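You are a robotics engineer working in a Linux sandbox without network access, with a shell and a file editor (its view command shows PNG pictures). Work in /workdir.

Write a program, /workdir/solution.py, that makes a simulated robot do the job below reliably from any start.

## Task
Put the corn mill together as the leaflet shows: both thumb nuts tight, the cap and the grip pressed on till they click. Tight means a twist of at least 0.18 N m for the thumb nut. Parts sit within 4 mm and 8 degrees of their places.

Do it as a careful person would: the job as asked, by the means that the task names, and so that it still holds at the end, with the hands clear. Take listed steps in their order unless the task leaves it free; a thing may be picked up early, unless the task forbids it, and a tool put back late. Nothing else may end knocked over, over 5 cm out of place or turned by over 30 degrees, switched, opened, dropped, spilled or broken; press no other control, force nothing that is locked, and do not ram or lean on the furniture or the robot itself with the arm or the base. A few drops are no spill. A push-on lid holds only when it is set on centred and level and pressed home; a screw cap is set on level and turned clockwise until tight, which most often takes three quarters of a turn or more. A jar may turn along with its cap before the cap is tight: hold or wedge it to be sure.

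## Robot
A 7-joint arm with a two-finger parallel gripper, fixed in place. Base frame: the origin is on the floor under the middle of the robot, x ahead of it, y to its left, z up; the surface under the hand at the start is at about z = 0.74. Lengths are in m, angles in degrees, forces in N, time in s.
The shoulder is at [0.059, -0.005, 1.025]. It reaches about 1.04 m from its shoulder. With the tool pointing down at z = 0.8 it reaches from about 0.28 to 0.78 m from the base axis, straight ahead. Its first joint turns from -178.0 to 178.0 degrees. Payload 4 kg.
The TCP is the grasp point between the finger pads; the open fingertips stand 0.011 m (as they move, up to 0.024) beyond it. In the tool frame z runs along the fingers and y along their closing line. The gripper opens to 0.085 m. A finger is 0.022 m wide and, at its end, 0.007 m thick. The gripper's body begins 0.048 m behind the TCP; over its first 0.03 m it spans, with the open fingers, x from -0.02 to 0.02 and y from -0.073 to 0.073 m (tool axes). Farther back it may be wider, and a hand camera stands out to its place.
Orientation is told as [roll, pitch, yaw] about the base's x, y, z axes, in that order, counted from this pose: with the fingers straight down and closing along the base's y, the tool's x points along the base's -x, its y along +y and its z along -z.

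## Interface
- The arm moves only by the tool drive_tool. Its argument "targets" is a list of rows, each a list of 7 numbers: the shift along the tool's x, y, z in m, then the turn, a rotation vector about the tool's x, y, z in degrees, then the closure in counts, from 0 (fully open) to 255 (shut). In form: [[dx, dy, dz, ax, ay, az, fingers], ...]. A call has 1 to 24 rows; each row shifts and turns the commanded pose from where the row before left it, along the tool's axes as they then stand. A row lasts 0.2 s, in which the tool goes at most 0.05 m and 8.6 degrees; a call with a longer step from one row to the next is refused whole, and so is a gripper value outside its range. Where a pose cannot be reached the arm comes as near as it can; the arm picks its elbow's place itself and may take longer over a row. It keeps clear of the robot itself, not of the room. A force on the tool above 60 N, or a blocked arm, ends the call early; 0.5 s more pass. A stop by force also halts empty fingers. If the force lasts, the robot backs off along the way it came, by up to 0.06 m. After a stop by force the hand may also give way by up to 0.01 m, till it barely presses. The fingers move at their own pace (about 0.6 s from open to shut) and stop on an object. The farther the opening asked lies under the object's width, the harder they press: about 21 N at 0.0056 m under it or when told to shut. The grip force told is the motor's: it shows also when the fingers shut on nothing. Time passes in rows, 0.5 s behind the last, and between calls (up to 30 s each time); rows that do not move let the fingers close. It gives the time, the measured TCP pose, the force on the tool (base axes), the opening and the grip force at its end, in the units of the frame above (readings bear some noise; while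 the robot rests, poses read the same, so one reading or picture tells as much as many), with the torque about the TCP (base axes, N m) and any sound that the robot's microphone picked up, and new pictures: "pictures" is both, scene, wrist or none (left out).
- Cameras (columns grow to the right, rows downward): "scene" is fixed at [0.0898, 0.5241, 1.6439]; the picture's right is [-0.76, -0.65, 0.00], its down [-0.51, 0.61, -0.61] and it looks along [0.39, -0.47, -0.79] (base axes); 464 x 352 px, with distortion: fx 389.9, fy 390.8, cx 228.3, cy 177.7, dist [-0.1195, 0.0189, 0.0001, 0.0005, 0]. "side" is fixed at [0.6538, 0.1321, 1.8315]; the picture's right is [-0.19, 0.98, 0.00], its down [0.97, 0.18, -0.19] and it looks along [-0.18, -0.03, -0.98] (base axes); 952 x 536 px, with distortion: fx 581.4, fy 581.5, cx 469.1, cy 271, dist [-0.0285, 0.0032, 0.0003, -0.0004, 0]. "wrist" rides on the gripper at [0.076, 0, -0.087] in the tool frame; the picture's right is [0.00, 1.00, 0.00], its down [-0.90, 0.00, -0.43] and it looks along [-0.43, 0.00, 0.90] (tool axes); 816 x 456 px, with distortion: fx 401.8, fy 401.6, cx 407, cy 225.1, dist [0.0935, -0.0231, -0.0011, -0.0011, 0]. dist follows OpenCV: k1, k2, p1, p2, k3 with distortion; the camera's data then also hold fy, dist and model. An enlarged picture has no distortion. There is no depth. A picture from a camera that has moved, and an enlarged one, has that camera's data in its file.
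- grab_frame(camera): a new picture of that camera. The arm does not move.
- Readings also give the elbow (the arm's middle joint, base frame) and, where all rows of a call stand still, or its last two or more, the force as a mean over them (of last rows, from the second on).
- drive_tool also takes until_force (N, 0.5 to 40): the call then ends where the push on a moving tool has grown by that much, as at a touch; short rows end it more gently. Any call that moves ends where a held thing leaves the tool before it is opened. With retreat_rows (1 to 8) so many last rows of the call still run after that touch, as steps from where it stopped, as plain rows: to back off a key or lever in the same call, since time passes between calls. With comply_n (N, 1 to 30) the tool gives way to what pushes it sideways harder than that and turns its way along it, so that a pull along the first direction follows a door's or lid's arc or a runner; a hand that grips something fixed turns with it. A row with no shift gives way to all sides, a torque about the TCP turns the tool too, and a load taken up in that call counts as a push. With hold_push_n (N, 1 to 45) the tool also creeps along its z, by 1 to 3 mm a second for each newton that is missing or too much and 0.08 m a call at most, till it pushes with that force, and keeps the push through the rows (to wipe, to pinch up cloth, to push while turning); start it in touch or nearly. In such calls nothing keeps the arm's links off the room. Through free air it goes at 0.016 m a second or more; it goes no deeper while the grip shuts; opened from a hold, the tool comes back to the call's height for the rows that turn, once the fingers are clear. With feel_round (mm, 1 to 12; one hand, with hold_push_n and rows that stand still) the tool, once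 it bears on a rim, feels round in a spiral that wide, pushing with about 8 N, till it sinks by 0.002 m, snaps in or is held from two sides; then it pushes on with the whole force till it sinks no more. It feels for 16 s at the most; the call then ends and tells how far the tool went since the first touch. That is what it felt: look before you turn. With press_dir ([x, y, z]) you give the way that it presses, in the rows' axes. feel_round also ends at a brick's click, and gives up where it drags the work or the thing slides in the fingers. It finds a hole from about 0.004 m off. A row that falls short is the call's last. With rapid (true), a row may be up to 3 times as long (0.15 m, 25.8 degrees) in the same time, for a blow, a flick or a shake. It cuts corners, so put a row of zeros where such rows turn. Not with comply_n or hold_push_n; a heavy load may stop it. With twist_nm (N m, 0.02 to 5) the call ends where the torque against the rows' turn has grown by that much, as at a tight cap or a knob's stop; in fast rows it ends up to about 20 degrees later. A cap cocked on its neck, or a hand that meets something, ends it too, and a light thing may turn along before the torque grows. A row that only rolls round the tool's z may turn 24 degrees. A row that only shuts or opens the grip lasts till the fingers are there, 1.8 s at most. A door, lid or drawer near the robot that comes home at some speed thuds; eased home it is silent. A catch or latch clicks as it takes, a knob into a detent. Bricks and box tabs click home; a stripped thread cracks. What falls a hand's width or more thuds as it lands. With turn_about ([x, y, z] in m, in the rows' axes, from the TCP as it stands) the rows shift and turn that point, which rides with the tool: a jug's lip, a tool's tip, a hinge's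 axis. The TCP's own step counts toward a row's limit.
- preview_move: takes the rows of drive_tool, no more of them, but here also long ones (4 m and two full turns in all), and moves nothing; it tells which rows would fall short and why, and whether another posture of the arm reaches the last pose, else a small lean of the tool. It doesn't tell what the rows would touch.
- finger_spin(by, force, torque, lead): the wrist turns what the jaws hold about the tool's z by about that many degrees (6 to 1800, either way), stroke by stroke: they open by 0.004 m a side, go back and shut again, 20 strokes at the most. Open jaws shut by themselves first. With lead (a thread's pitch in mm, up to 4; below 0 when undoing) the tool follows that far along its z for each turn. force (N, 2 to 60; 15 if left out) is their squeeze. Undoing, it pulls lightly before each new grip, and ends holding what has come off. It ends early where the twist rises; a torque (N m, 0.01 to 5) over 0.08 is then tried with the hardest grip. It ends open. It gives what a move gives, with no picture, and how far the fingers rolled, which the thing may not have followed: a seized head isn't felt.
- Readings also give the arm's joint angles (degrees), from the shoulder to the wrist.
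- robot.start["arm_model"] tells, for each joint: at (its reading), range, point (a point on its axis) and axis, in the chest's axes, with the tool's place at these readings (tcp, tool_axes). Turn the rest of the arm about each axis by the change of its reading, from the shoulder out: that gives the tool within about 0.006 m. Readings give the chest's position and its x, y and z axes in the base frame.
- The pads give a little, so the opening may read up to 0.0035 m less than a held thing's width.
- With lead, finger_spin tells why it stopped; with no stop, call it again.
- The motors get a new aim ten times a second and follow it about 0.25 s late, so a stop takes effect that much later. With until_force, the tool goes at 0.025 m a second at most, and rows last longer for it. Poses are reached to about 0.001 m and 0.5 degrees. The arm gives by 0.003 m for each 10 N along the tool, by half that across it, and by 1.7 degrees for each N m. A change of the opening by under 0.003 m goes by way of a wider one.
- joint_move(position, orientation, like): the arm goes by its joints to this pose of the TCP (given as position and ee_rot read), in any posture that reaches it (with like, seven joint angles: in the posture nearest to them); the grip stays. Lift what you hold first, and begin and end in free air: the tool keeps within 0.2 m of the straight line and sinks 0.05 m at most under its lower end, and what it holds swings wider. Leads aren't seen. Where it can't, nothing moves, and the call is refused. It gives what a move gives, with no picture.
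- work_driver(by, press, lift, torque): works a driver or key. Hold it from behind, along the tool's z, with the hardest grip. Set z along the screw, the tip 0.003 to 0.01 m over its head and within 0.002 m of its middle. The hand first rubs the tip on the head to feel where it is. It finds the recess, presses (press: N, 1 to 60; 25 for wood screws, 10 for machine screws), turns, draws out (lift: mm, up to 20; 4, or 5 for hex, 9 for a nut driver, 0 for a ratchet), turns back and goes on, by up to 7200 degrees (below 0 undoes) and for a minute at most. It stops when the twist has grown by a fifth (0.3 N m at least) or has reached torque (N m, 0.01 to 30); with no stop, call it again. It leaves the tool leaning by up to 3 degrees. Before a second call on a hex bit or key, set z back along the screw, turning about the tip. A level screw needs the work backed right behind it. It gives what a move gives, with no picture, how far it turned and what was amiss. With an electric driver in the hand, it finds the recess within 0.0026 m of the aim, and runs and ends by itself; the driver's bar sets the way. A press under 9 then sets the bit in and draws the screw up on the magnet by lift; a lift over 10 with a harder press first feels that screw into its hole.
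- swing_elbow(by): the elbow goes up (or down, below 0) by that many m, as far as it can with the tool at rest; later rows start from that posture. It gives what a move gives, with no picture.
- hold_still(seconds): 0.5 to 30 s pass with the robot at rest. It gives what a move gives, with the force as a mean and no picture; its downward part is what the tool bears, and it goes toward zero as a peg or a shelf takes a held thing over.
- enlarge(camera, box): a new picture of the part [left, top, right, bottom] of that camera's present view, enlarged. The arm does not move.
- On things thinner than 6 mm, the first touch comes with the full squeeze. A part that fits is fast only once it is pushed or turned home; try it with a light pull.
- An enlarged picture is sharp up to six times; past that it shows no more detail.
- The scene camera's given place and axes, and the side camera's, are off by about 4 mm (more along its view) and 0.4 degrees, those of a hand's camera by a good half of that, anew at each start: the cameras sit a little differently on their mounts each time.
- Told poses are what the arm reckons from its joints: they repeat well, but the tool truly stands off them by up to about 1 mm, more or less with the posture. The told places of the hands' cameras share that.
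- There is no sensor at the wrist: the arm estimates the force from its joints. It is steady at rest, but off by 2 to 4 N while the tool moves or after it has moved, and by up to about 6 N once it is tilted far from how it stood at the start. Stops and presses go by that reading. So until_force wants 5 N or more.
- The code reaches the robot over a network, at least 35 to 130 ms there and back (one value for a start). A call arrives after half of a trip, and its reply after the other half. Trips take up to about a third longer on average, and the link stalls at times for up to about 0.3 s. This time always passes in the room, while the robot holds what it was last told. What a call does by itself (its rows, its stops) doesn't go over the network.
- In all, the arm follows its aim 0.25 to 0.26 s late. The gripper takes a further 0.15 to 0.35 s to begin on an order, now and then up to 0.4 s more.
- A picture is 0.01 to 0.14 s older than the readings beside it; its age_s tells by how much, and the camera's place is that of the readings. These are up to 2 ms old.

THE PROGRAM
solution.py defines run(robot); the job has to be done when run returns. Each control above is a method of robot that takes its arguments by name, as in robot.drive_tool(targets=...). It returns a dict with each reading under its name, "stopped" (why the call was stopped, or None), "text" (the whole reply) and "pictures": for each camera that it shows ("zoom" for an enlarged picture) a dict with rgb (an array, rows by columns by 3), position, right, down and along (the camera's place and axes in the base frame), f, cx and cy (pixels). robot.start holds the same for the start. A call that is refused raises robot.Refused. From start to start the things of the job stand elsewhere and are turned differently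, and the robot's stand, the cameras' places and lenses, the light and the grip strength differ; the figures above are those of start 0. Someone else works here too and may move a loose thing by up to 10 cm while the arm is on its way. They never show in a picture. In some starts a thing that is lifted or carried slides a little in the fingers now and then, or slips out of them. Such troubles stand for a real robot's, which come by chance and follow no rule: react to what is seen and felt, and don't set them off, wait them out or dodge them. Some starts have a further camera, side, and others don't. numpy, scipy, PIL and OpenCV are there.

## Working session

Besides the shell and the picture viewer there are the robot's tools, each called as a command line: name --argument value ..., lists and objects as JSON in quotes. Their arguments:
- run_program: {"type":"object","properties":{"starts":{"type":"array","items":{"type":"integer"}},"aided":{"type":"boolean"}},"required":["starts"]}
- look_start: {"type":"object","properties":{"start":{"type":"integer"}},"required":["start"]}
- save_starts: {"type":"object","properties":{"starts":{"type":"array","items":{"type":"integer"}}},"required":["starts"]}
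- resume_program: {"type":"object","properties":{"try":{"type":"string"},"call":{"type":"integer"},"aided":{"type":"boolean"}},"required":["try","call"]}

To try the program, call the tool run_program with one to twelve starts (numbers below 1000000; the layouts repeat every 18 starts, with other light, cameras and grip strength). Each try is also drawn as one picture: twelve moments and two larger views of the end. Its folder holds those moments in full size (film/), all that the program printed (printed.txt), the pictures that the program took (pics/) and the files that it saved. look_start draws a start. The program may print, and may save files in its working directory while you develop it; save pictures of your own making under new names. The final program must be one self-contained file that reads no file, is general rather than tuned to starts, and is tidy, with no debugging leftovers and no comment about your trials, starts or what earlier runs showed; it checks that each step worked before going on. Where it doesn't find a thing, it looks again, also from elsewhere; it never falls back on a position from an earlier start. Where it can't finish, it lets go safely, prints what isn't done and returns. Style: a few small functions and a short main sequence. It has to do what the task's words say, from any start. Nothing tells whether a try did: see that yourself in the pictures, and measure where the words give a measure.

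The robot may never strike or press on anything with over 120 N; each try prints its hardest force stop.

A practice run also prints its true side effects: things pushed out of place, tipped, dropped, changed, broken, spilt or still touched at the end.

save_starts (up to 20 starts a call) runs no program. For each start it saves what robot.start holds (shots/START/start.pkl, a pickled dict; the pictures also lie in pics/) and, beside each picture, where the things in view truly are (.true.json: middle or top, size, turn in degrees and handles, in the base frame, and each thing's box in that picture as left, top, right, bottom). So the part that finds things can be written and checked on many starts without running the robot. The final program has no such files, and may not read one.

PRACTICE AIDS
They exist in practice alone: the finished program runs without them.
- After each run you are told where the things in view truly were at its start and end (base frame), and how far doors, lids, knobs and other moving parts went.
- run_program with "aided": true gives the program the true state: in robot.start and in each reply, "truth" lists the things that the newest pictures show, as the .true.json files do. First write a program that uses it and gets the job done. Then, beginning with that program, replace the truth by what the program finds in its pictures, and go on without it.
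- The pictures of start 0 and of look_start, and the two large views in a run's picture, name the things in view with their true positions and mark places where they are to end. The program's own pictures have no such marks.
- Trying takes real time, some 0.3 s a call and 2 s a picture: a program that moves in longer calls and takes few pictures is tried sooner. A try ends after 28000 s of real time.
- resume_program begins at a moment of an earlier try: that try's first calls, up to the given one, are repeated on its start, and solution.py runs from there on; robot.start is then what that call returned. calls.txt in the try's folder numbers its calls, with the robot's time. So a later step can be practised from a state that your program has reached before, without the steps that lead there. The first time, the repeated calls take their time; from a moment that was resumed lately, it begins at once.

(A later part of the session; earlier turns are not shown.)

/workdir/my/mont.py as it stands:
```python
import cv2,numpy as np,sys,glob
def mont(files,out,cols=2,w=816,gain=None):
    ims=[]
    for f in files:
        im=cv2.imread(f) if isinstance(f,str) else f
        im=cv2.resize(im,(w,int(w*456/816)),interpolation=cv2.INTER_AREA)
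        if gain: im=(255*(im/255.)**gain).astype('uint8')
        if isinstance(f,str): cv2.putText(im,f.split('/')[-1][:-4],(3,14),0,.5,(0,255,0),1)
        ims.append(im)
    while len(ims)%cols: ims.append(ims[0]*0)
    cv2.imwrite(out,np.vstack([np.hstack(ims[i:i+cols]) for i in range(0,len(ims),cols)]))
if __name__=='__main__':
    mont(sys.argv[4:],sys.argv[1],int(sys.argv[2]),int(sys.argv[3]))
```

```bash
cd /workdir && cat src/30_fit.py src/40_arm.py
```

```text
# ---------------------------------------------------------------- fitting shapes to pictures

class Mount:
    """The correction of the hand camera's told pose, and how well it is known."""

    def __init__(self):
        self.T, self.stiff = np.eye(4), np.diag(1 / spread(2.5, 0.3) ** 2)


class View:
    """An undistorted picture with its camera; covers are the posed shapes that may hide things in it."""

    def __init__(self, picture, mount, covers=()):
        right, down, along = (np.array(picture[k], float) for k in ("right", "down", "along"))
        R = Rotation.from_matrix(np.stack([right, down, along], 1)).as_matrix()
        self.told, self.mount, self.covers = pose(picture["position"], R), mount, list(covers)
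        self.rgb, self.f, self.centre = picture["rgb"], picture["f"], np.array([picture["cx"], picture["cy"]])
        self.size, self.slopes, self.sway = np.array(self.rgb.shape[1::-1]), {}, np.eye(4)

    @property
    def T(self):
        return self.told @ self.mount.T @ self.sway

    def project(self, points):
        local = apply(inverse(self.T), points)
        depth = np.maximum(local[..., 2], 1e-3)
        return local[..., :2] / depth[..., None] * self.f + self.centre, depth

    def on_level(self, pixels, z):
        ray = np.concatenate([(np.asarray(pixels) - self.centre) / self.f, np.ones(np.shape(pixels)[:-1] + (1,))], -1)
        ray, eye = ray @ self.T[:3, :3].T, self.T[:3, 3]
        return eye + ray * ((z - eye[2]) / np.minimum(ray[..., 2:], -0.05))

    def shows(self, points, others=(), margin=3):
        pixels, _ = self.project(points)
        seen = ((pixels > margin) & (pixels < self.size - 1 - margin)).all(1)
        for shape, T in [*self.covers, *others]:
            back, index = inverse(T), np.flatnonzero(seen)
            seen[index] = ~shape.hides(apply(back, points[index]), apply(back, self.T[:3, 3]))
        return seen

    def slope(self, pixels, blur):
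        """The colour's slopes along columns and rows at the pixels, per width of the blur."""
        if blur not in self.slopes:
            soft = cv2.GaussianBlur(np.log(self.rgb.astype(np.float32) + 25), (0, 0), blur)
            self.slopes[blur] = [cv2.Sobel(soft, -1, *d, ksize=3, scale=np.hypot(blur, 0.9) / 8) for d in ((1, 0), (0, 1))]
        return [sample(g, pixels) for g in self.slopes[blur]]


def sample(image, pixels):
    flat = pixels.reshape(-1, 2).astype(np.float32)
    padded = np.resize(flat, (len(flat) // 512 + 1, 512, 2))
    values = cv2.remap(image, padded, None, cv2.INTER_LINEAR, borderMode=cv2.BORDER_REPLICATE)
    return values.reshape(-1, *image.shape[2:])[:len(flat)].reshape(pixels.shape[:-1] + image.shape[2:])


def edge_strength(view, pixels, normal, blur):
    gx, gy = view.slope(pixels, blur)
    nx, ny = normal[..., :1], normal[..., 1:]
    across, along = np.linalg.norm(gx * nx + gy * ny, axis=-1), np.linalg.norm(gy * nx - gx * ny, axis=-1)
    clean = np.maximum(across - 1.5 * along, 0)
    return across, clean ** 2 / (clean ** 2 + 0.03 ** 2)


def projected_edges(view, rows, T):
    pixels, depth = view.project(apply(T, rows[:, :3]))
    step = view.project(apply(T, rows[:, :3] + rows[:, 3:6] * MM))[0] - pixels
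    weight = rows[:, 13] / MM * np.minimum(np.linalg.norm(step, axis=1) * depth / view.f / MM, 1)
    return pixels, unit(step[:, ::-1] * [1, -1]), depth, weight


class Matches:
    """The picture's edges that lie across from each visible edge sample of a posed shape."""

    def __init__(self, view, shape, T, reach, others=()):
        rows = shape.outline(apply(inverse(T), view.T[:3, 3]))
        whole = projected_edges(view, rows, T)[3].sum()
        self.view, self.rows = view, rows[view.shows(apply(T, rows[:, :3]), others)]
        self.pixels, self.normal, depth, self.weight = projected_edges(view, self.rows, T)
        self.share = self.weight.sum() / max(whole, 1e-9)
        self.scale = view.project(apply(T, shape.middle))[1] / view.f
        span = max(2.5 * reach / self.scale, 3)
        blur = 0.8 * 2 ** int(np.clip(np.log2(span / 7), 0, 2))
        steps = np.arange(-int(span / blur) - 1, int(span / blur) + 2) * blur
        normal = self.normal[:, None]
        raw, good = edge_strength(view, self.pixels[:, None] + steps[:, None] * normal, normal, blur)
        a, b, c = raw[:, :-2], raw[:, 1:-1], raw[:, 2:]
        self.strength = good[:, 1:-1] * ((b > a) & (b >= c)) * (b / (raw.max(1, keepdims=True) + 1e-6)) ** 0.3
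        self.offset = steps[1:-1] + blur * np.clip((c - a) / np.maximum(4 * b - 2 * a - 2 * c, 1e-6), -0.5, 0.5)

    def pull(self, T, width):
        """For each sample: how far (m) its edge lies off, and how sure that is."""
        moved = ((self.view.project(apply(T, self.rows[:, :3]))[0] - self.pixels) * self.normal).sum(1)
        off = (self.offset - moved[:, None]) * self.scale
        chance = self.strength * np.exp(-0.5 * (off / max(width, 0.8 * self.scale)) ** 2)
        total = chance.sum(1)
        return (chance * off).sum(1) / (total + 1e-9), total / (total + 0.15), chance.max(1, initial=0)

    def directions(self, T):
        """World points, and the unit moves of them that shift the samples across their edges."""
        points = apply(T, self.rows[:, :3])
        local = apply(inverse(self.view.T), points)
        across = np.c_[self.normal, -(self.normal * local[:, :2]).sum(1) / local[:, 2]]
        return points, (across * (self.view.f * self.scale / local[:, 2:])) @ self.view.T[:3, :3].T


def spread(shift, degrees):
    return np.r_[np.broadcast_to(shift, 3) * MM, np.radians(np.broadcast_to(degrees, 3))]


def nudge(x):
    return pose(x[:3], cv2.Rodrigues(x[3:])[0])


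def fit(shape, start, views, loose, reaches=(3, 1.5, 0.7, 0.4), others=(), axes=np.eye(3), learn=False):
    """Moves a shape from the start pose till its edges lie on those of the pictures.

    loose is the expected error of the start pose along and about the axes; with learn, the camera's
    mount is corrected too. Returns the pose and the share of edges that match."""
    frame, mount, mounted = pose(apply(start, shape.middle), axes), views[0].mount, views[0].mount.T
    sway = spread(0.25, 0.02) if len(views) > 1 else spread(1e-4, 1e-5)
    stiff = np.diag(1 / np.r_[loose, spread(1e-4, 1e-5), np.tile(sway, len(views))] ** 2)
    if learn:
        stiff[6:12, 6:12] = mount.stiff
    T, x = start, np.zeros(len(stiff))
    for reach in np.array(reaches) * MM:
        found = [Matches(view, shape, T, reach, others) for view in views]
        for width in reach * np.array([1.0, 1.0, 0.8, 0.7, 0.6]):
            H, g = stiff.copy(), -stiff @ x
            for i, m in enumerate(found):
                off, sure, _ = m.pull(T, width)
                (points, across), eye = m.directions(T), m.view.T
                camera = -np.c_[across @ eye[:3, :3], np.cross(points - eye[:3, 3], across) @ eye[:3, :3]]
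                J = np.c_[across @ axes, np.cross(points - apply(T, shape.middle), across) @ axes, camera, camera]
                w = m.weight * sure / (12 * max(width, 0.8 * m.scale) ** 2)
                index = np.r_[:12, 12 + 6 * i:18 + 6 * i]
                H[np.ix_(index, index)] += J.T @ (J * w[:, None])
                g[index] += J.T @ (w * off)
            x = x + 1.3 * np.linalg.solve(H, g)
            T = frame @ nudge(x[:6]) @ inverse(frame) @ start
            mount.T = mounted @ nudge(x[6:12] * learn)
            for i, view in enumerate(views):
                view.sway = nudge(x[12 + 6 * i:18 + 6 * i])
    if learn:
        mount.stiff = np.linalg.inv(np.linalg.inv(H)[6:12, 6:12] + np.diag(spread(0.1, 0.03) ** 2))
    matched = sum(m.weight @ m.pull(T, 0.5 * MM)[2] for m in found) / max(sum(m.weight.sum() for m in found), 1e-9)
    for view in views:
        view.sway = np.eye(4)
    return T, matched * min(1, max(m.share for m in found) / 0.2)


# ---------------------------------------------------------------- the arm

DOWN = np.diag([-1.0, 1.0, -1.0])


class Trouble(Exception):
    """A step did not work as planned."""


def blend(a, b, share):
    turned = cv2.Rodrigues(share * rotvec(a[:3, :3].T @ b[:3, :3]))[0]
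    return pose(a[:3, 3] + share * (b[:3, 3] - a[:3, 3]), a[:3, :3] @ turned)


def line(a, b, step, degrees=8.0):
    count = int(max(np.linalg.norm(b[:3, 3] - a[:3, 3]) / step, angle_of(inverse(a) @ b) / degrees)) + 1
    return [blend(a, b, (i + 1) / count) for i in range(count)]


def backed(T, by):
    return shifted(T, -by * T[:3, 2])


class Arm:
    """Moves the tool; aim is the commanded pose, which the rows of a call build on."""

    def __init__(self, robot):
        self.robot, self.reading, self.counts = robot, robot.start, 0
        self.aim = self.pose
        model = robot.start["arm_model"]
        points = np.array([*model["point"], model["tcp"]]) + robot.start["chest position"]
        self.shoulder = np.r_[points[0, :2], points[1, 2]]
        self.upper, self.fore, self.wrist = (np.linalg.norm(points[i + 2] - points[i]) for i in (1, 3, 5))

    @property
    def pose(self):
        return pose(self.reading["position"], Rotation.from_euler("xyz", self.reading["ee_rot"], True).as_matrix() @ DOWN)

    @property
    def width(self):
        return self.reading["width"] / MM

    @property
    def force(self):
        return np.array(self.reading.get("mean force", self.reading["force"]))

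    def joints(self, T):
        """The six angles of the elbow-up posture for a tool pose, and how far (m) the wrist is stretched."""
        span = T[:3, 3] - self.wrist * T[:3, 2] - self.shoulder
        length = np.linalg.norm(span)
        elbow = np.arccos(np.clip((length ** 2 - self.upper ** 2 - self.fore ** 2) / (2 * self.upper * self.fore), -1, 1))
        lift = np.arccos(span[2] / length) - np.arctan2(self.fore * np.sin(elbow), self.upper + self.fore * np.cos(elbow))
        R = (turn(Z, heading(span)) @ turn(Y, np.degrees(lift + elbow))).T @ T[:3, :3]
        wrist = np.arctan2(R[1, 2], R[0, 2]), np.arccos(np.clip(R[2, 2], -1, 1)), np.arctan2(-R[2, 1], R[2, 0])
        return np.r_[heading(span), np.degrees([lift, elbow, *wrist])], length

    def tool_at(self, q):
        upper = turn(Z, q[0]) @ turn(Y, q[1])
        fore = upper @ turn(Y, q[2])
        R = fore @ turn(Z, q[3]) @ turn(Y, q[4]) @ turn(Z, q[5] + 180)
        return pose(self.shoulder + self.upper * upper[:, 2] + self.fore * fore[:, 2] + self.wrist * R[:, 2], R)

    def strain(self, T):
        """Zero for a pose in easy reach, one and more for a pose out of reach."""
        q, length = self.joints(T)
        return max(0, (length - self.upper - self.fore + 0.04) / 0.034, (q[2] - 128) / 12, (abs(q[3]) - 60) / 40,
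                   (q[4] - 102) / 11, (30 - q[4]) / 15, (abs(q[5]) - 135) / 25)

    def take(self, reply):
        self.reading = reply
        return reply

    def drive(self, path, **options):
        """Follows poses one row apart. Returns why it stopped early, or None."""
        for i in range(0, len(path), 24):
            poses = [self.aim, *path[i:i + 24]]
            steps = [inverse(a) @ b for a, b in zip(poses, poses[1:])]
            rows = [[*d[:3, 3].tolist(), *np.degrees(rotvec(d[:3, :3])).tolist(), self.counts] for d in steps]
            reply = self.take(self.robot.drive_tool(targets=rows, **options))
            self.aim = poses[-1]
            if reply["stopped"] or "hold_push_n" in options:
                self.resume(poses)
                return reply["stopped"]
        return None

    def resume(self, poses):
        """Sets the aim after a call that ended somewhere along these poses."""
        here = self.pose
        nearest = min(poses, key=lambda T: np.linalg.norm(T[:3, 3] - here[:3, 3]) + angle_of(inverse(T) @ here) * MM)
        self.aim = pose(here[:3, 3], (nearest if angle_of(inverse(nearest) @ here) < 1.5 else here)[:3, :3])

    def follow(self, path, **options):
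        """A move through free air."""
        stopped = self.drive(path, **options)
        off = inverse(self.aim) @ self.pose
        if np.linalg.norm(off[:3, 3]) > 1.5 * MM or angle_of(off) > 1:
            self.resume([self.aim])
        if stopped:
            raise Trouble(f"the arm was stopped: {stopped}")

    def move(self, T, step=0.04):
        self.follow(line(self.aim, T, step))

    def settle(self, T, point=np.zeros(3), within=0.3 * MM):
        """Brings a point of the tool to where the pose T has it, against the play of the joints."""
        for _ in range(5):
            error = apply(T, point) - apply(self.pose, point)
            if np.linalg.norm(error) < within:
                break
            self.drive(line(self.aim, shifted(self.aim, error), 0.02))

    def touch(self, way, force, step=2 * MM):
        """Moves by way till the push has grown by force; returns whether it has."""
        return bool(self.drive(line(self.aim, shifted(self.aim, way), step), until_force=force))

    def fingers(self, width):
        self.counts = int(np.clip(round(3 * (OPEN - width)), 0, 255))
        self.drive([self.aim])

    def unwind(self, T):
        """Goes by the joints to this pose, in the elbow-up posture that the planning counts on."""
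        q = self.joints(T)[0]
        angles = Rotation.from_matrix(T[:3, :3] @ DOWN).as_euler("xyz", True)
        self.take(self.robot.joint_move(position=T[:3, 3].tolist(), orientation=angles.tolist(),
                                        like=[float(a) for a in (q[0], q[1], 0, q[2], -q[3], q[4], -q[5])]))
        self.aim = T
        self.resume([T])

    def sweep(self, a, b, step, degrees):
        """Poses from a to b along which every joint turns the short and steady way."""
        qa, qb = self.joints(a)[0], self.joints(b)[0]
        fine = [self.tool_at(qa + s * (qb - qa)) for s in np.linspace(0, 1, 41)]
        cost = np.cumsum([0] + [max(np.linalg.norm(p[:3, 3] - q[:3, 3]) / step, angle_of(inverse(p) @ q) / degrees)
                                for p, q in zip(fine, fine[1:])])
        shares = np.interp(np.linspace(0, cost[-1], int(cost[-1]) + 2)[1:], cost + np.arange(41) * 1e-9, np.linspace(0, 1, 41))
        return [self.tool_at(qa + s * (qb - qa)) for s in shares[:-1]] + [b]
```

```bash
cd /workdir && cat src/50_bench.py my/exp1.py my/seed.py my/dev.py my/truth.py
```

```text
# ---------------------------------------------------------------- the bench: what stands where, and ways round it

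class Bench:
    def __init__(self, robot):
        self.robot, self.arm, self.mount = robot, Arm(robot), Mount()
        self.mill, self.parts = Thing("mill", BODY), mill_parts()
        self.scenery = [Thing("board", BOARD), Thing("board", BOARD), Thing("leaflet", LEAFLET)]
        self.held, self.hold = None, None

    def standing(self, *without):
        return [t for t in [self.mill, *self.parts, *self.scenery]
                if t.T is not None and t is not self.held and t not in without]

    def others(self, *without):
        return [(t.shape, t.T) for t in self.standing(*without)]

    def gap(self, shape, T, limit, without=(), table=True):
        """How near (m) a posed shape comes to the table and the things on it, up to the limit."""
        back = inverse(T)
        gap = min(limit, apply(T, shape.hull)[:, 2].min() - TABLE) if table else limit
        things = self.standing(*without)
        reach = shape.distance(apply(back, np.array([t.middle for t in things]))) if things else []
        for thing, distance in zip(things, reach):
            if distance < thing.shape.radius + gap:
                gap = thing.shape.gap_to(apply(inverse(thing.T) @ T, shape.cloud), gap) if thing in self.scenery \
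                    else shape.gap_to(apply(back @ thing.T, thing.shape.cloud), gap)
        return gap

    def passes(self, path, margin, floor=TABLE):
        """Whether the hand and its load keep the margin from everything, and stay over the floor level."""
        bodies = [(hand(round(self.arm.width)), np.eye(4))] + ([(self.held.shape, self.hold)] if self.held else [])
        return all(self.arm.strain(T) < 1.1 and apply(T @ offset, shape.hull)[:, 2].min() > floor
                   and self.gap(shape, T @ offset, margin) >= margin for T in path for shape, offset in bodies)

    def raised(self, T, level):
        """The pose lifted to a level, and drawn in as far as the reach asks."""
        T = shifted(T, Z * max(level - T[2, 3], 0))
        inward = unit((self.arm.shoulder - T[:3, 3]) * [1, 1, 0])
        while self.arm.joints(T)[1] > self.arm.upper + self.arm.fore - 0.012:
            T = shifted(T, 0.005 * inward)
        return T

    def travel(self, T):
        """Goes to a pose in free air, over whatever stands between."""
        arm, start = self.arm, self.arm.aim
        far = np.linalg.norm(T[:3, 3] - start[:3, 3]) > 0.1 or angle_of(inverse(start) @ T) > 20
        if not far and self.passes(line(start, T, 0.01, 4)[:-1], 3 * MM):
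            return arm.move(T)
        step, degrees = (0.04, 8) if self.held else (0.09, 18)
        for level in np.arange(min(start[2, 3], T[2, 3]), 1.25, 0.025):
            a, b = self.raised(start, level), self.raised(T, level)
            if self.passes(arm.sweep(a, b, 0.025, 10), 0.02, TABLE + (0.035 if self.held else 0.1)):
                path = line(start, a, 0.04) + [a] + arm.sweep(a, b, step, degrees) + [b] + line(b, T, 0.04)
                return arm.follow(path, **({} if self.held else {"rapid": True}))
        raise Trouble("no free way for the hand")

    def picture(self, points=None, margin=0.01):
        """A new picture from the hand, enlarged on the points."""
        box = [0, 0, *self.lens["rgb"].shape[1::-1]]
        if points is not None:
            local = apply(inverse(self.arm.pose @ CAMERA), points)
            pixels = local[:, :2] / local[:, 2:] * self.lens["f"] + [self.lens["cx"], self.lens["cy"]]
            rim = margin * self.lens["f"] / local[:, 2].min()
            size = np.array(box[2:])
            low, high = np.clip(pixels.min(0) - rim, 0, size), np.clip(pixels.max(0) + rim, 0, size)
            half = size / 2 * np.clip(((high - low) / size).max(), 0.2, 1)
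            middle = np.clip((low + high) / 2, half, size - half)
            box = [int(v) for v in (*(middle - half), *(middle + half))]
        view = View(self.robot.enlarge(camera="wrist", box=box)["pictures"]["zoom"], self.mount)
        view.tool = view.told @ inverse(CAMERA)
        view.covers = [(hand(round(self.arm.width)), view.tool)]
        return view

    # ------------------------------------------------------------ choosing grasps

    def pose_cost(self, T):
        strain, tilt = self.arm.strain(T), between(T[:3, 2], -Z)
        return np.inf if strain >= 1 or tilt > 62 else 1.5 * strain ** 2 + (tilt / 50) ** 2

    def room_cost(self, thing, T, width, ways, spare):
        """The cost of the hand's nearness to things while it holds at T, and opens by spare mm a side."""
        wide, gap = min(round(width + 2 * spare), 85), 6 * MM
        for shape, at in [(hand(wide), T), (hand(round(width)), T)] + [(hand(wide), shifted(T, w)) for w in ways]:
            gap = self.gap(shape, at, gap, [thing], table=False)
            low = apply(at, shape.hull)[:, 2].min() - TABLE
            if min(gap, low) < 1.2 * MM:
                return np.inf
        return 2 * (1 - gap / (6 * MM)) ** 2

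    def best(self, thing, grasp, places, ways, spares, bound, near=None):
        """The cheapest of the places at which to hold a thing by this grasp: (cost, place, spare)."""
        choice, tools = (bound, None, None), [T @ grasp.T for T in places]
        costs = [self.pose_cost(T) + (0 if near is None else min(angle_of(inverse(near) @ T), 60) / 100) for T in tools]
        for i in np.argsort(costs):
            for spare, extra in spares:
                if costs[i] + extra < choice[0]:
                    path = ways(tools[i])
                    if all(self.arm.strain(shifted(tools[i], w)) < 1 for w in path):
                        cost = costs[i] + extra + self.room_cost(thing, tools[i], grasp.width, path, spare)
                        choice = min(choice, (cost, places[i], spare), key=lambda c: c[0])
        return choice

    def best_place(self, thing, grasp, goals, entry, bound=np.inf):
        def ways(T):
            return [-s * T[:3, 2] for s in (0.015, 0.04)] + [entry * s for s in (0.15, 0.3, 0.6, 1)]
        return self.best(thing, grasp, goals, ways, [(2.5, 0)], bound)

    def plan(self, thing, goals, entry, lean, near=None):
        """The cheapest way to take a thing to one of the goals: (cost, grasp, the thing's pose, spare, goal)."""
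        def ways(T):
            return [-s * T[:3, 2] for s in (0.012, 0.03, 0.06)] + [0.02 * Z]

        choice = (12, None)
        for grasp in thing.grasps:
            if grasp.cost < choice[0] and abs(grasp.lean) <= lean:
                taking, start, spare = self.best(thing, grasp, thing.alike(thing.T), ways, [(7, 0), (3.5, 0.6)],
                                                 choice[0] - grasp.cost, near)
                if start is not None and hand(min(round(grasp.width + 2 * spare), 85)).gap_to(
                        apply(inverse(grasp.T), thing.shape.cloud), MM) >= MM:
                    putting, goal, _ = self.best_place(thing, grasp, goals, entry, choice[0] - grasp.cost - taking)
                    if goal is not None:
                        choice = (grasp.cost + taking + putting, grasp, start, spare, goal)
        return choice if choice[1] else None


import os,pickle,time
def log(b,tag,name=None):
    r=b.arm.reading
    extra={k:v for k,v in r.items() if k not in ('text','pictures','truth','t','position','ee_rot','force','wrist_torque','width','grip_force','joint angles','elbow','chest position','chest axes','mean force',"joints allow a turn about the tool's z of") and v is not None and k!='stopped'}
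    print(f"[{r['t']}] {tag}",r['position'],r['ee_rot'],'F',r['force'],'M',r['wrist_torque'],'w',r['width'],'g',r['grip_force'],'q3',r['joint angles'][2],extra or '')
def rel(b,T): 
    d=inverse(b.mill.T)@T; return f"{(d[:3,3]/MM).round(2)} yaw {heading(d[:3,0]):.1f} tilt {tilt_of(d):.1f}"
def tru(b,name):
    r=b.robot.grab_frame(camera='side')
    print('   truth',[(t['name'],t['centre'],t['yaw'],t['tilt']) for t in r.get('truth',[]) if name in t['name'] or t['name']=='mill body'])
FLAT=spread([3,3,.3],[.1,.1,3])
def look_mill(b,learn=False):
    c=apply(b.mill.T,np.array([0,0,.1])); az=heading(c-b.arm.shoulder); vs=[]
    for yaw,tilt in (((az+90,0),(az+180,25),(az+270,0)) if learn else ((az+180,15),)):
        R=turn(Z,yaw)@turn(Y,tilt)@DOWN; T=pose(c,R@CAMERA[:3,:3])@pose([0,0,-.3])@inverse(CAMERA)
        b.travel(T); vs.append(b.picture(apply(b.mill.T,BODY.hull)))
    b.mill.T,sc=fit(BODY,b.mill.T,vs,FLAT,learn=learn,others=b.others(b.mill)); print('mill',b.mill.T[:3,3],heading(b.mill.T[:3,0]),sc,b.mount.T[:3,3]/MM,np.degrees(rotvec(b.mount.T[:3,:3])))
    return vs
def pick(b,p,goals,entry):
    arm=b.arm
    c,g,start,spare,goal=b.plan(p,goals,entry,p.lean); p.T=start
    arm.counts=int(max(0,3*(OPEN-g.width-2*spare))); b.travel(b.raised(backed(start@g.T,.07),0))
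    v=b.picture(apply(p.T,p.shape.hull))
    T,sc=fit(p.shape,p.T,[v],spread([3,3,.3],[.3,.3,3]),others=b.others(p)); print(p.name,'seen',(T[:3,3]-p.T[:3,3])/MM,sc,'lean',g.lean); p.T=T
    tool=p.T@g.T; arm.move(backed(tool,.02)); arm.settle(backed(tool,.02),within=.5*MM); arm.move(tool,.01); log(b,'at')
    g2=inverse(p.T)@arm.pose
    arm.fingers(0); log(b,'shut'); b.held,b.hold=p,inverse(g2)
    b.hold[1,3]=inverse(g.T)[1,3]
    arm.move(shifted(arm.aim,.02*Z),.01); log(b,'lift'); p.g=g
    return goal
def inhand(b,v):
    p=b.held
    T,sc=fit(p.shape,v.tool@b.hold,[v],spread([1.5,.4,1.5],[1.5,4,1.5]),(2,1,.5,.3),axes=v.tool[:3,:3],others=b.others())
    new=inverse(v.tool)@T; print('  in hand',((apply(new,p.shape.middle)-apply(b.hold,p.shape.middle))/MM).round(2),np.degrees(rotvec(new[:3,:3]@b.hold[:3,:3].T)).round(1),round(sc,2)); b.hold=new
def hover(b,goal,entry,key=np.zeros(3),target=None):
    p,arm=b.held,b.arm
    b.travel(shifted(goal,entry)@inverse(b.hold)); log(b,'hover')
    v=b.picture(np.vstack([apply(arm.pose@b.hold,p.shape.hull),apply(goal,p.shape.hull)]),.02); inhand(b,v)
    v.covers.append((p.shape,v.tool@b.hold))
    T,sc=fit(BODY,b.mill.T,[v],spread([1,1,.2],[.05,.05,.3]),(1,.5,.3),others=b.others(b.mill)); print('  mill now',rel(b,T),round(sc,2))
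    D=T@inverse(b.mill.T)
    if target:
        Tt,sc=fit(target.shape,target.T,[v],spread([1,1,.3],[.5,.5,5]),(1,.5,.3),others=b.others(target)); print('  target',rel(b,Tt),round(sc,2)); D=Tt@inverse(target.T)
    return shifted(D@goal,arm.pose[:3,3]-v.tool[:3,3])
def lower(b,goal,first,force=6):
    arm=b.arm; tool=goal@inverse(b.hold); key=b.hold[:3,3]
    arm.move(shifted(tool,first*Z),.01); arm.settle(shifted(tool,first*Z),key); log(b,'over'); print('   off',((arm.pose@b.hold)[:3,3]-goal[:3,3])/MM)
    arm.touch(-(first+.004)*Z,force); log(b,'down'); print('   off',((arm.pose@b.hold)[:3,3]-goal[:3,3])/MM)
def release(b):
    p,arm=b.held,b.arm; p.T=arm.pose@b.hold
    arm.fingers(p.g.width+6); b.held=None; log(b,'open'); arm.move(backed(arm.aim,.06),.02)
    v=b.picture(apply(p.T,p.shape.hull),.02); p.T,sc=fit(p.shape,p.T,[v],spread([2,2,1],[1,1,2]),others=b.others(p)); print('  after',rel(b,p.T),round(sc,2)); tru(b,p.name)
def begin(robot):
    b=Bench(robot); b.lens=robot.start['pictures']['wrist']; seed(b,robot.start['truth']); arm=b.arm
    arm.move(shifted(arm.aim,Z*(1.15-arm.aim[2,3])))
    arm.unwind(pose([.5,0,1.15],turn(Z,100)@DOWN)); log(b,'unwound')
    v=b.picture(); v.covers=[]; print('pads',fit(pads(arm.width),v.tool,[v],spread(.01,.01),(4,3,2,1,.5,.4),learn=True)[1],b.mount.T[:3,3]/MM)
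    look_mill(b,True); return b
def run(robot):
    print(os.getcwd(),os.path.exists('/workdir/my'))
    b=begin(robot); arm=b.arm; t0=time.time()
    drawer,ring,spindle,hopper,bar,n1,n2,crank,cap,grip=b.parts
    # drawer
    out=b.mill.T[:3,:3]@-Y; goal=shifted(b.mill.T@drawer.home,out*.040+Z*.002)
    pick(b,drawer,[goal],out*.065)
    goal=hover(b,goal,out*.065+Z*.002); tool=goal@inverse(b.hold)
    arm.move(shifted(tool,out*.06),.01); arm.settle(shifted(tool,out*.06)); log(b,'before'); arm.touch(-out*.06,6,.004); log(b,'in'); print(rel(b,arm.pose@b.hold))
    release(b)
    R=b.mill.T[:3,:3]@turn(Z,-90)@DOWN
    if arm.strain(pose(apply(b.mill.T,np.array([0,-.15,.05])),R))>.9 or True: R=b.mill.T[:3,:3]@turn(Z,90)@DOWN
    T=pose(apply(b.mill.T,np.array([0,-.146,.046])),R); arm.counts=255; b.travel(shifted(T,Z*.06)); arm.move(T,.02); log(b,'pushstart')
    arm.touch(-out*.056,7,.003); log(b,'pushed'); print(rel(b,arm.pose)); arm.move(shifted(arm.aim,out*.01)); arm.move(shifted(arm.aim,Z*.12)); tru(b,'drawer')
    drawer.T=b.mill.T@drawer.home
    for p,first in ((ring,.013),(spindle,.029),(hopper,.02),(bar,.022)):
        goal=pick(b,p,p.alike(b.mill.T@p.home),p.entry)
        goal=hover(b,goal,p.entry+Z*.004)
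        if p is bar:
            arm.move(shifted(goal,.058*Z)@inverse(b.hold))
        lower(b,goal,first); release(b); print('real',time.time()-t0)
    look_mill(b)
    for p in (n1,):
        goal=pick(b,p,p.alike(b.mill.T@p.home),p.entry)
        goal=hover(b,goal,p.entry+Z*.01); lower(b,goal,.011); tru(b,'nut')
        for i in range(3):
            r=arm.take(robot.finger_spin(by=1080,force=15,torque=.25,lead=1)); print(r['text']); arm.resume([arm.aim]); tru(b,'nut')
    arm.move(backed(arm.aim,.06),.02); b.picture()
def seed(b,truth):
    names={'mill body':[b.mill],'meal drawer':'drawer','burr ring':'ring','burr spindle':'spindle','copper hopper':'hopper','bridge bar':'bar','mill crank':'crank','thumb nut':'nut','spindle cap':'cap','crank grip':'grip','crank board':'board','hopper board':'board','mill leaflet':'leaflet'}
    for t in truth:
        n=names.get(t['name'])
        if n is None: continue
        l=n if isinstance(n,list) else [x for x in b.parts+b.scenery if x.name==n and x.T is None]
        if not l: continue
        R=turn(Z,t['yaw'])@(turn(X,-28) if n=='leaflet' else np.eye(3))
        l[0].T=pose(np.array(t['centre'])-R@l[0].shape.middle,R)
import sys,glob,json,os,time,pickle
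for f in sorted(glob.glob('/workdir/src/[0-8]*.py')):
    exec(compile(open(f).read(),f,'exec'))
sys.path.insert(0,'/workdir/my')
from mont import mont
def loadpic(path):
    path=path.replace('.png','').replace('.json','')
    d=json.load(open(path+'.json')); d['rgb']=cv2.imread(path+'.png')[:,:,::-1].copy()
    return d
import json,glob,pickle
def truth(s):
    out={}
    for cam in ['side','scene','wrist']:
        try: d=json.load(open(f'/workdir/shots/{s}/pics/000_{cam}.true.json'))
        except FileNotFoundError: continue
        for t in d['things']:
            key=(t['name'],tuple(t['centre']))
            out[key]=t
    return list(out.values())
if __name__=='__main__':
    names={}
    for s in range(18):
        for t in truth(s): names.setdefault(t['name'],[]).append((s,t))
    for n,l in names.items():
        print(n,l[0][1].get('size'))
        if n=='checked napkin': continue
        print('  '+'; '.join(f"{s}:{t['centre'][0]:.2f},{t['centre'][1]:.2f},{t['centre'][2]:.3f} y{t['yaw']:.0f}"+(f" T{t['tilt']}" if t['tilt'] else '') for s,t in l))
    for s in range(18):
        d=pickle.load(open(f'/workdir/shots/{s}/start.pkl','rb'))
        print(s,d['position'],d['ee_rot'],d['joint angles'],d['chest position'],d['arm_model']['point'][1],list(d['pictures']),d['pictures']['scene']['rgb'].shape,d['pictures']['wrist']['rgb'].shape,d['pictures']['wrist']['f'])
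```

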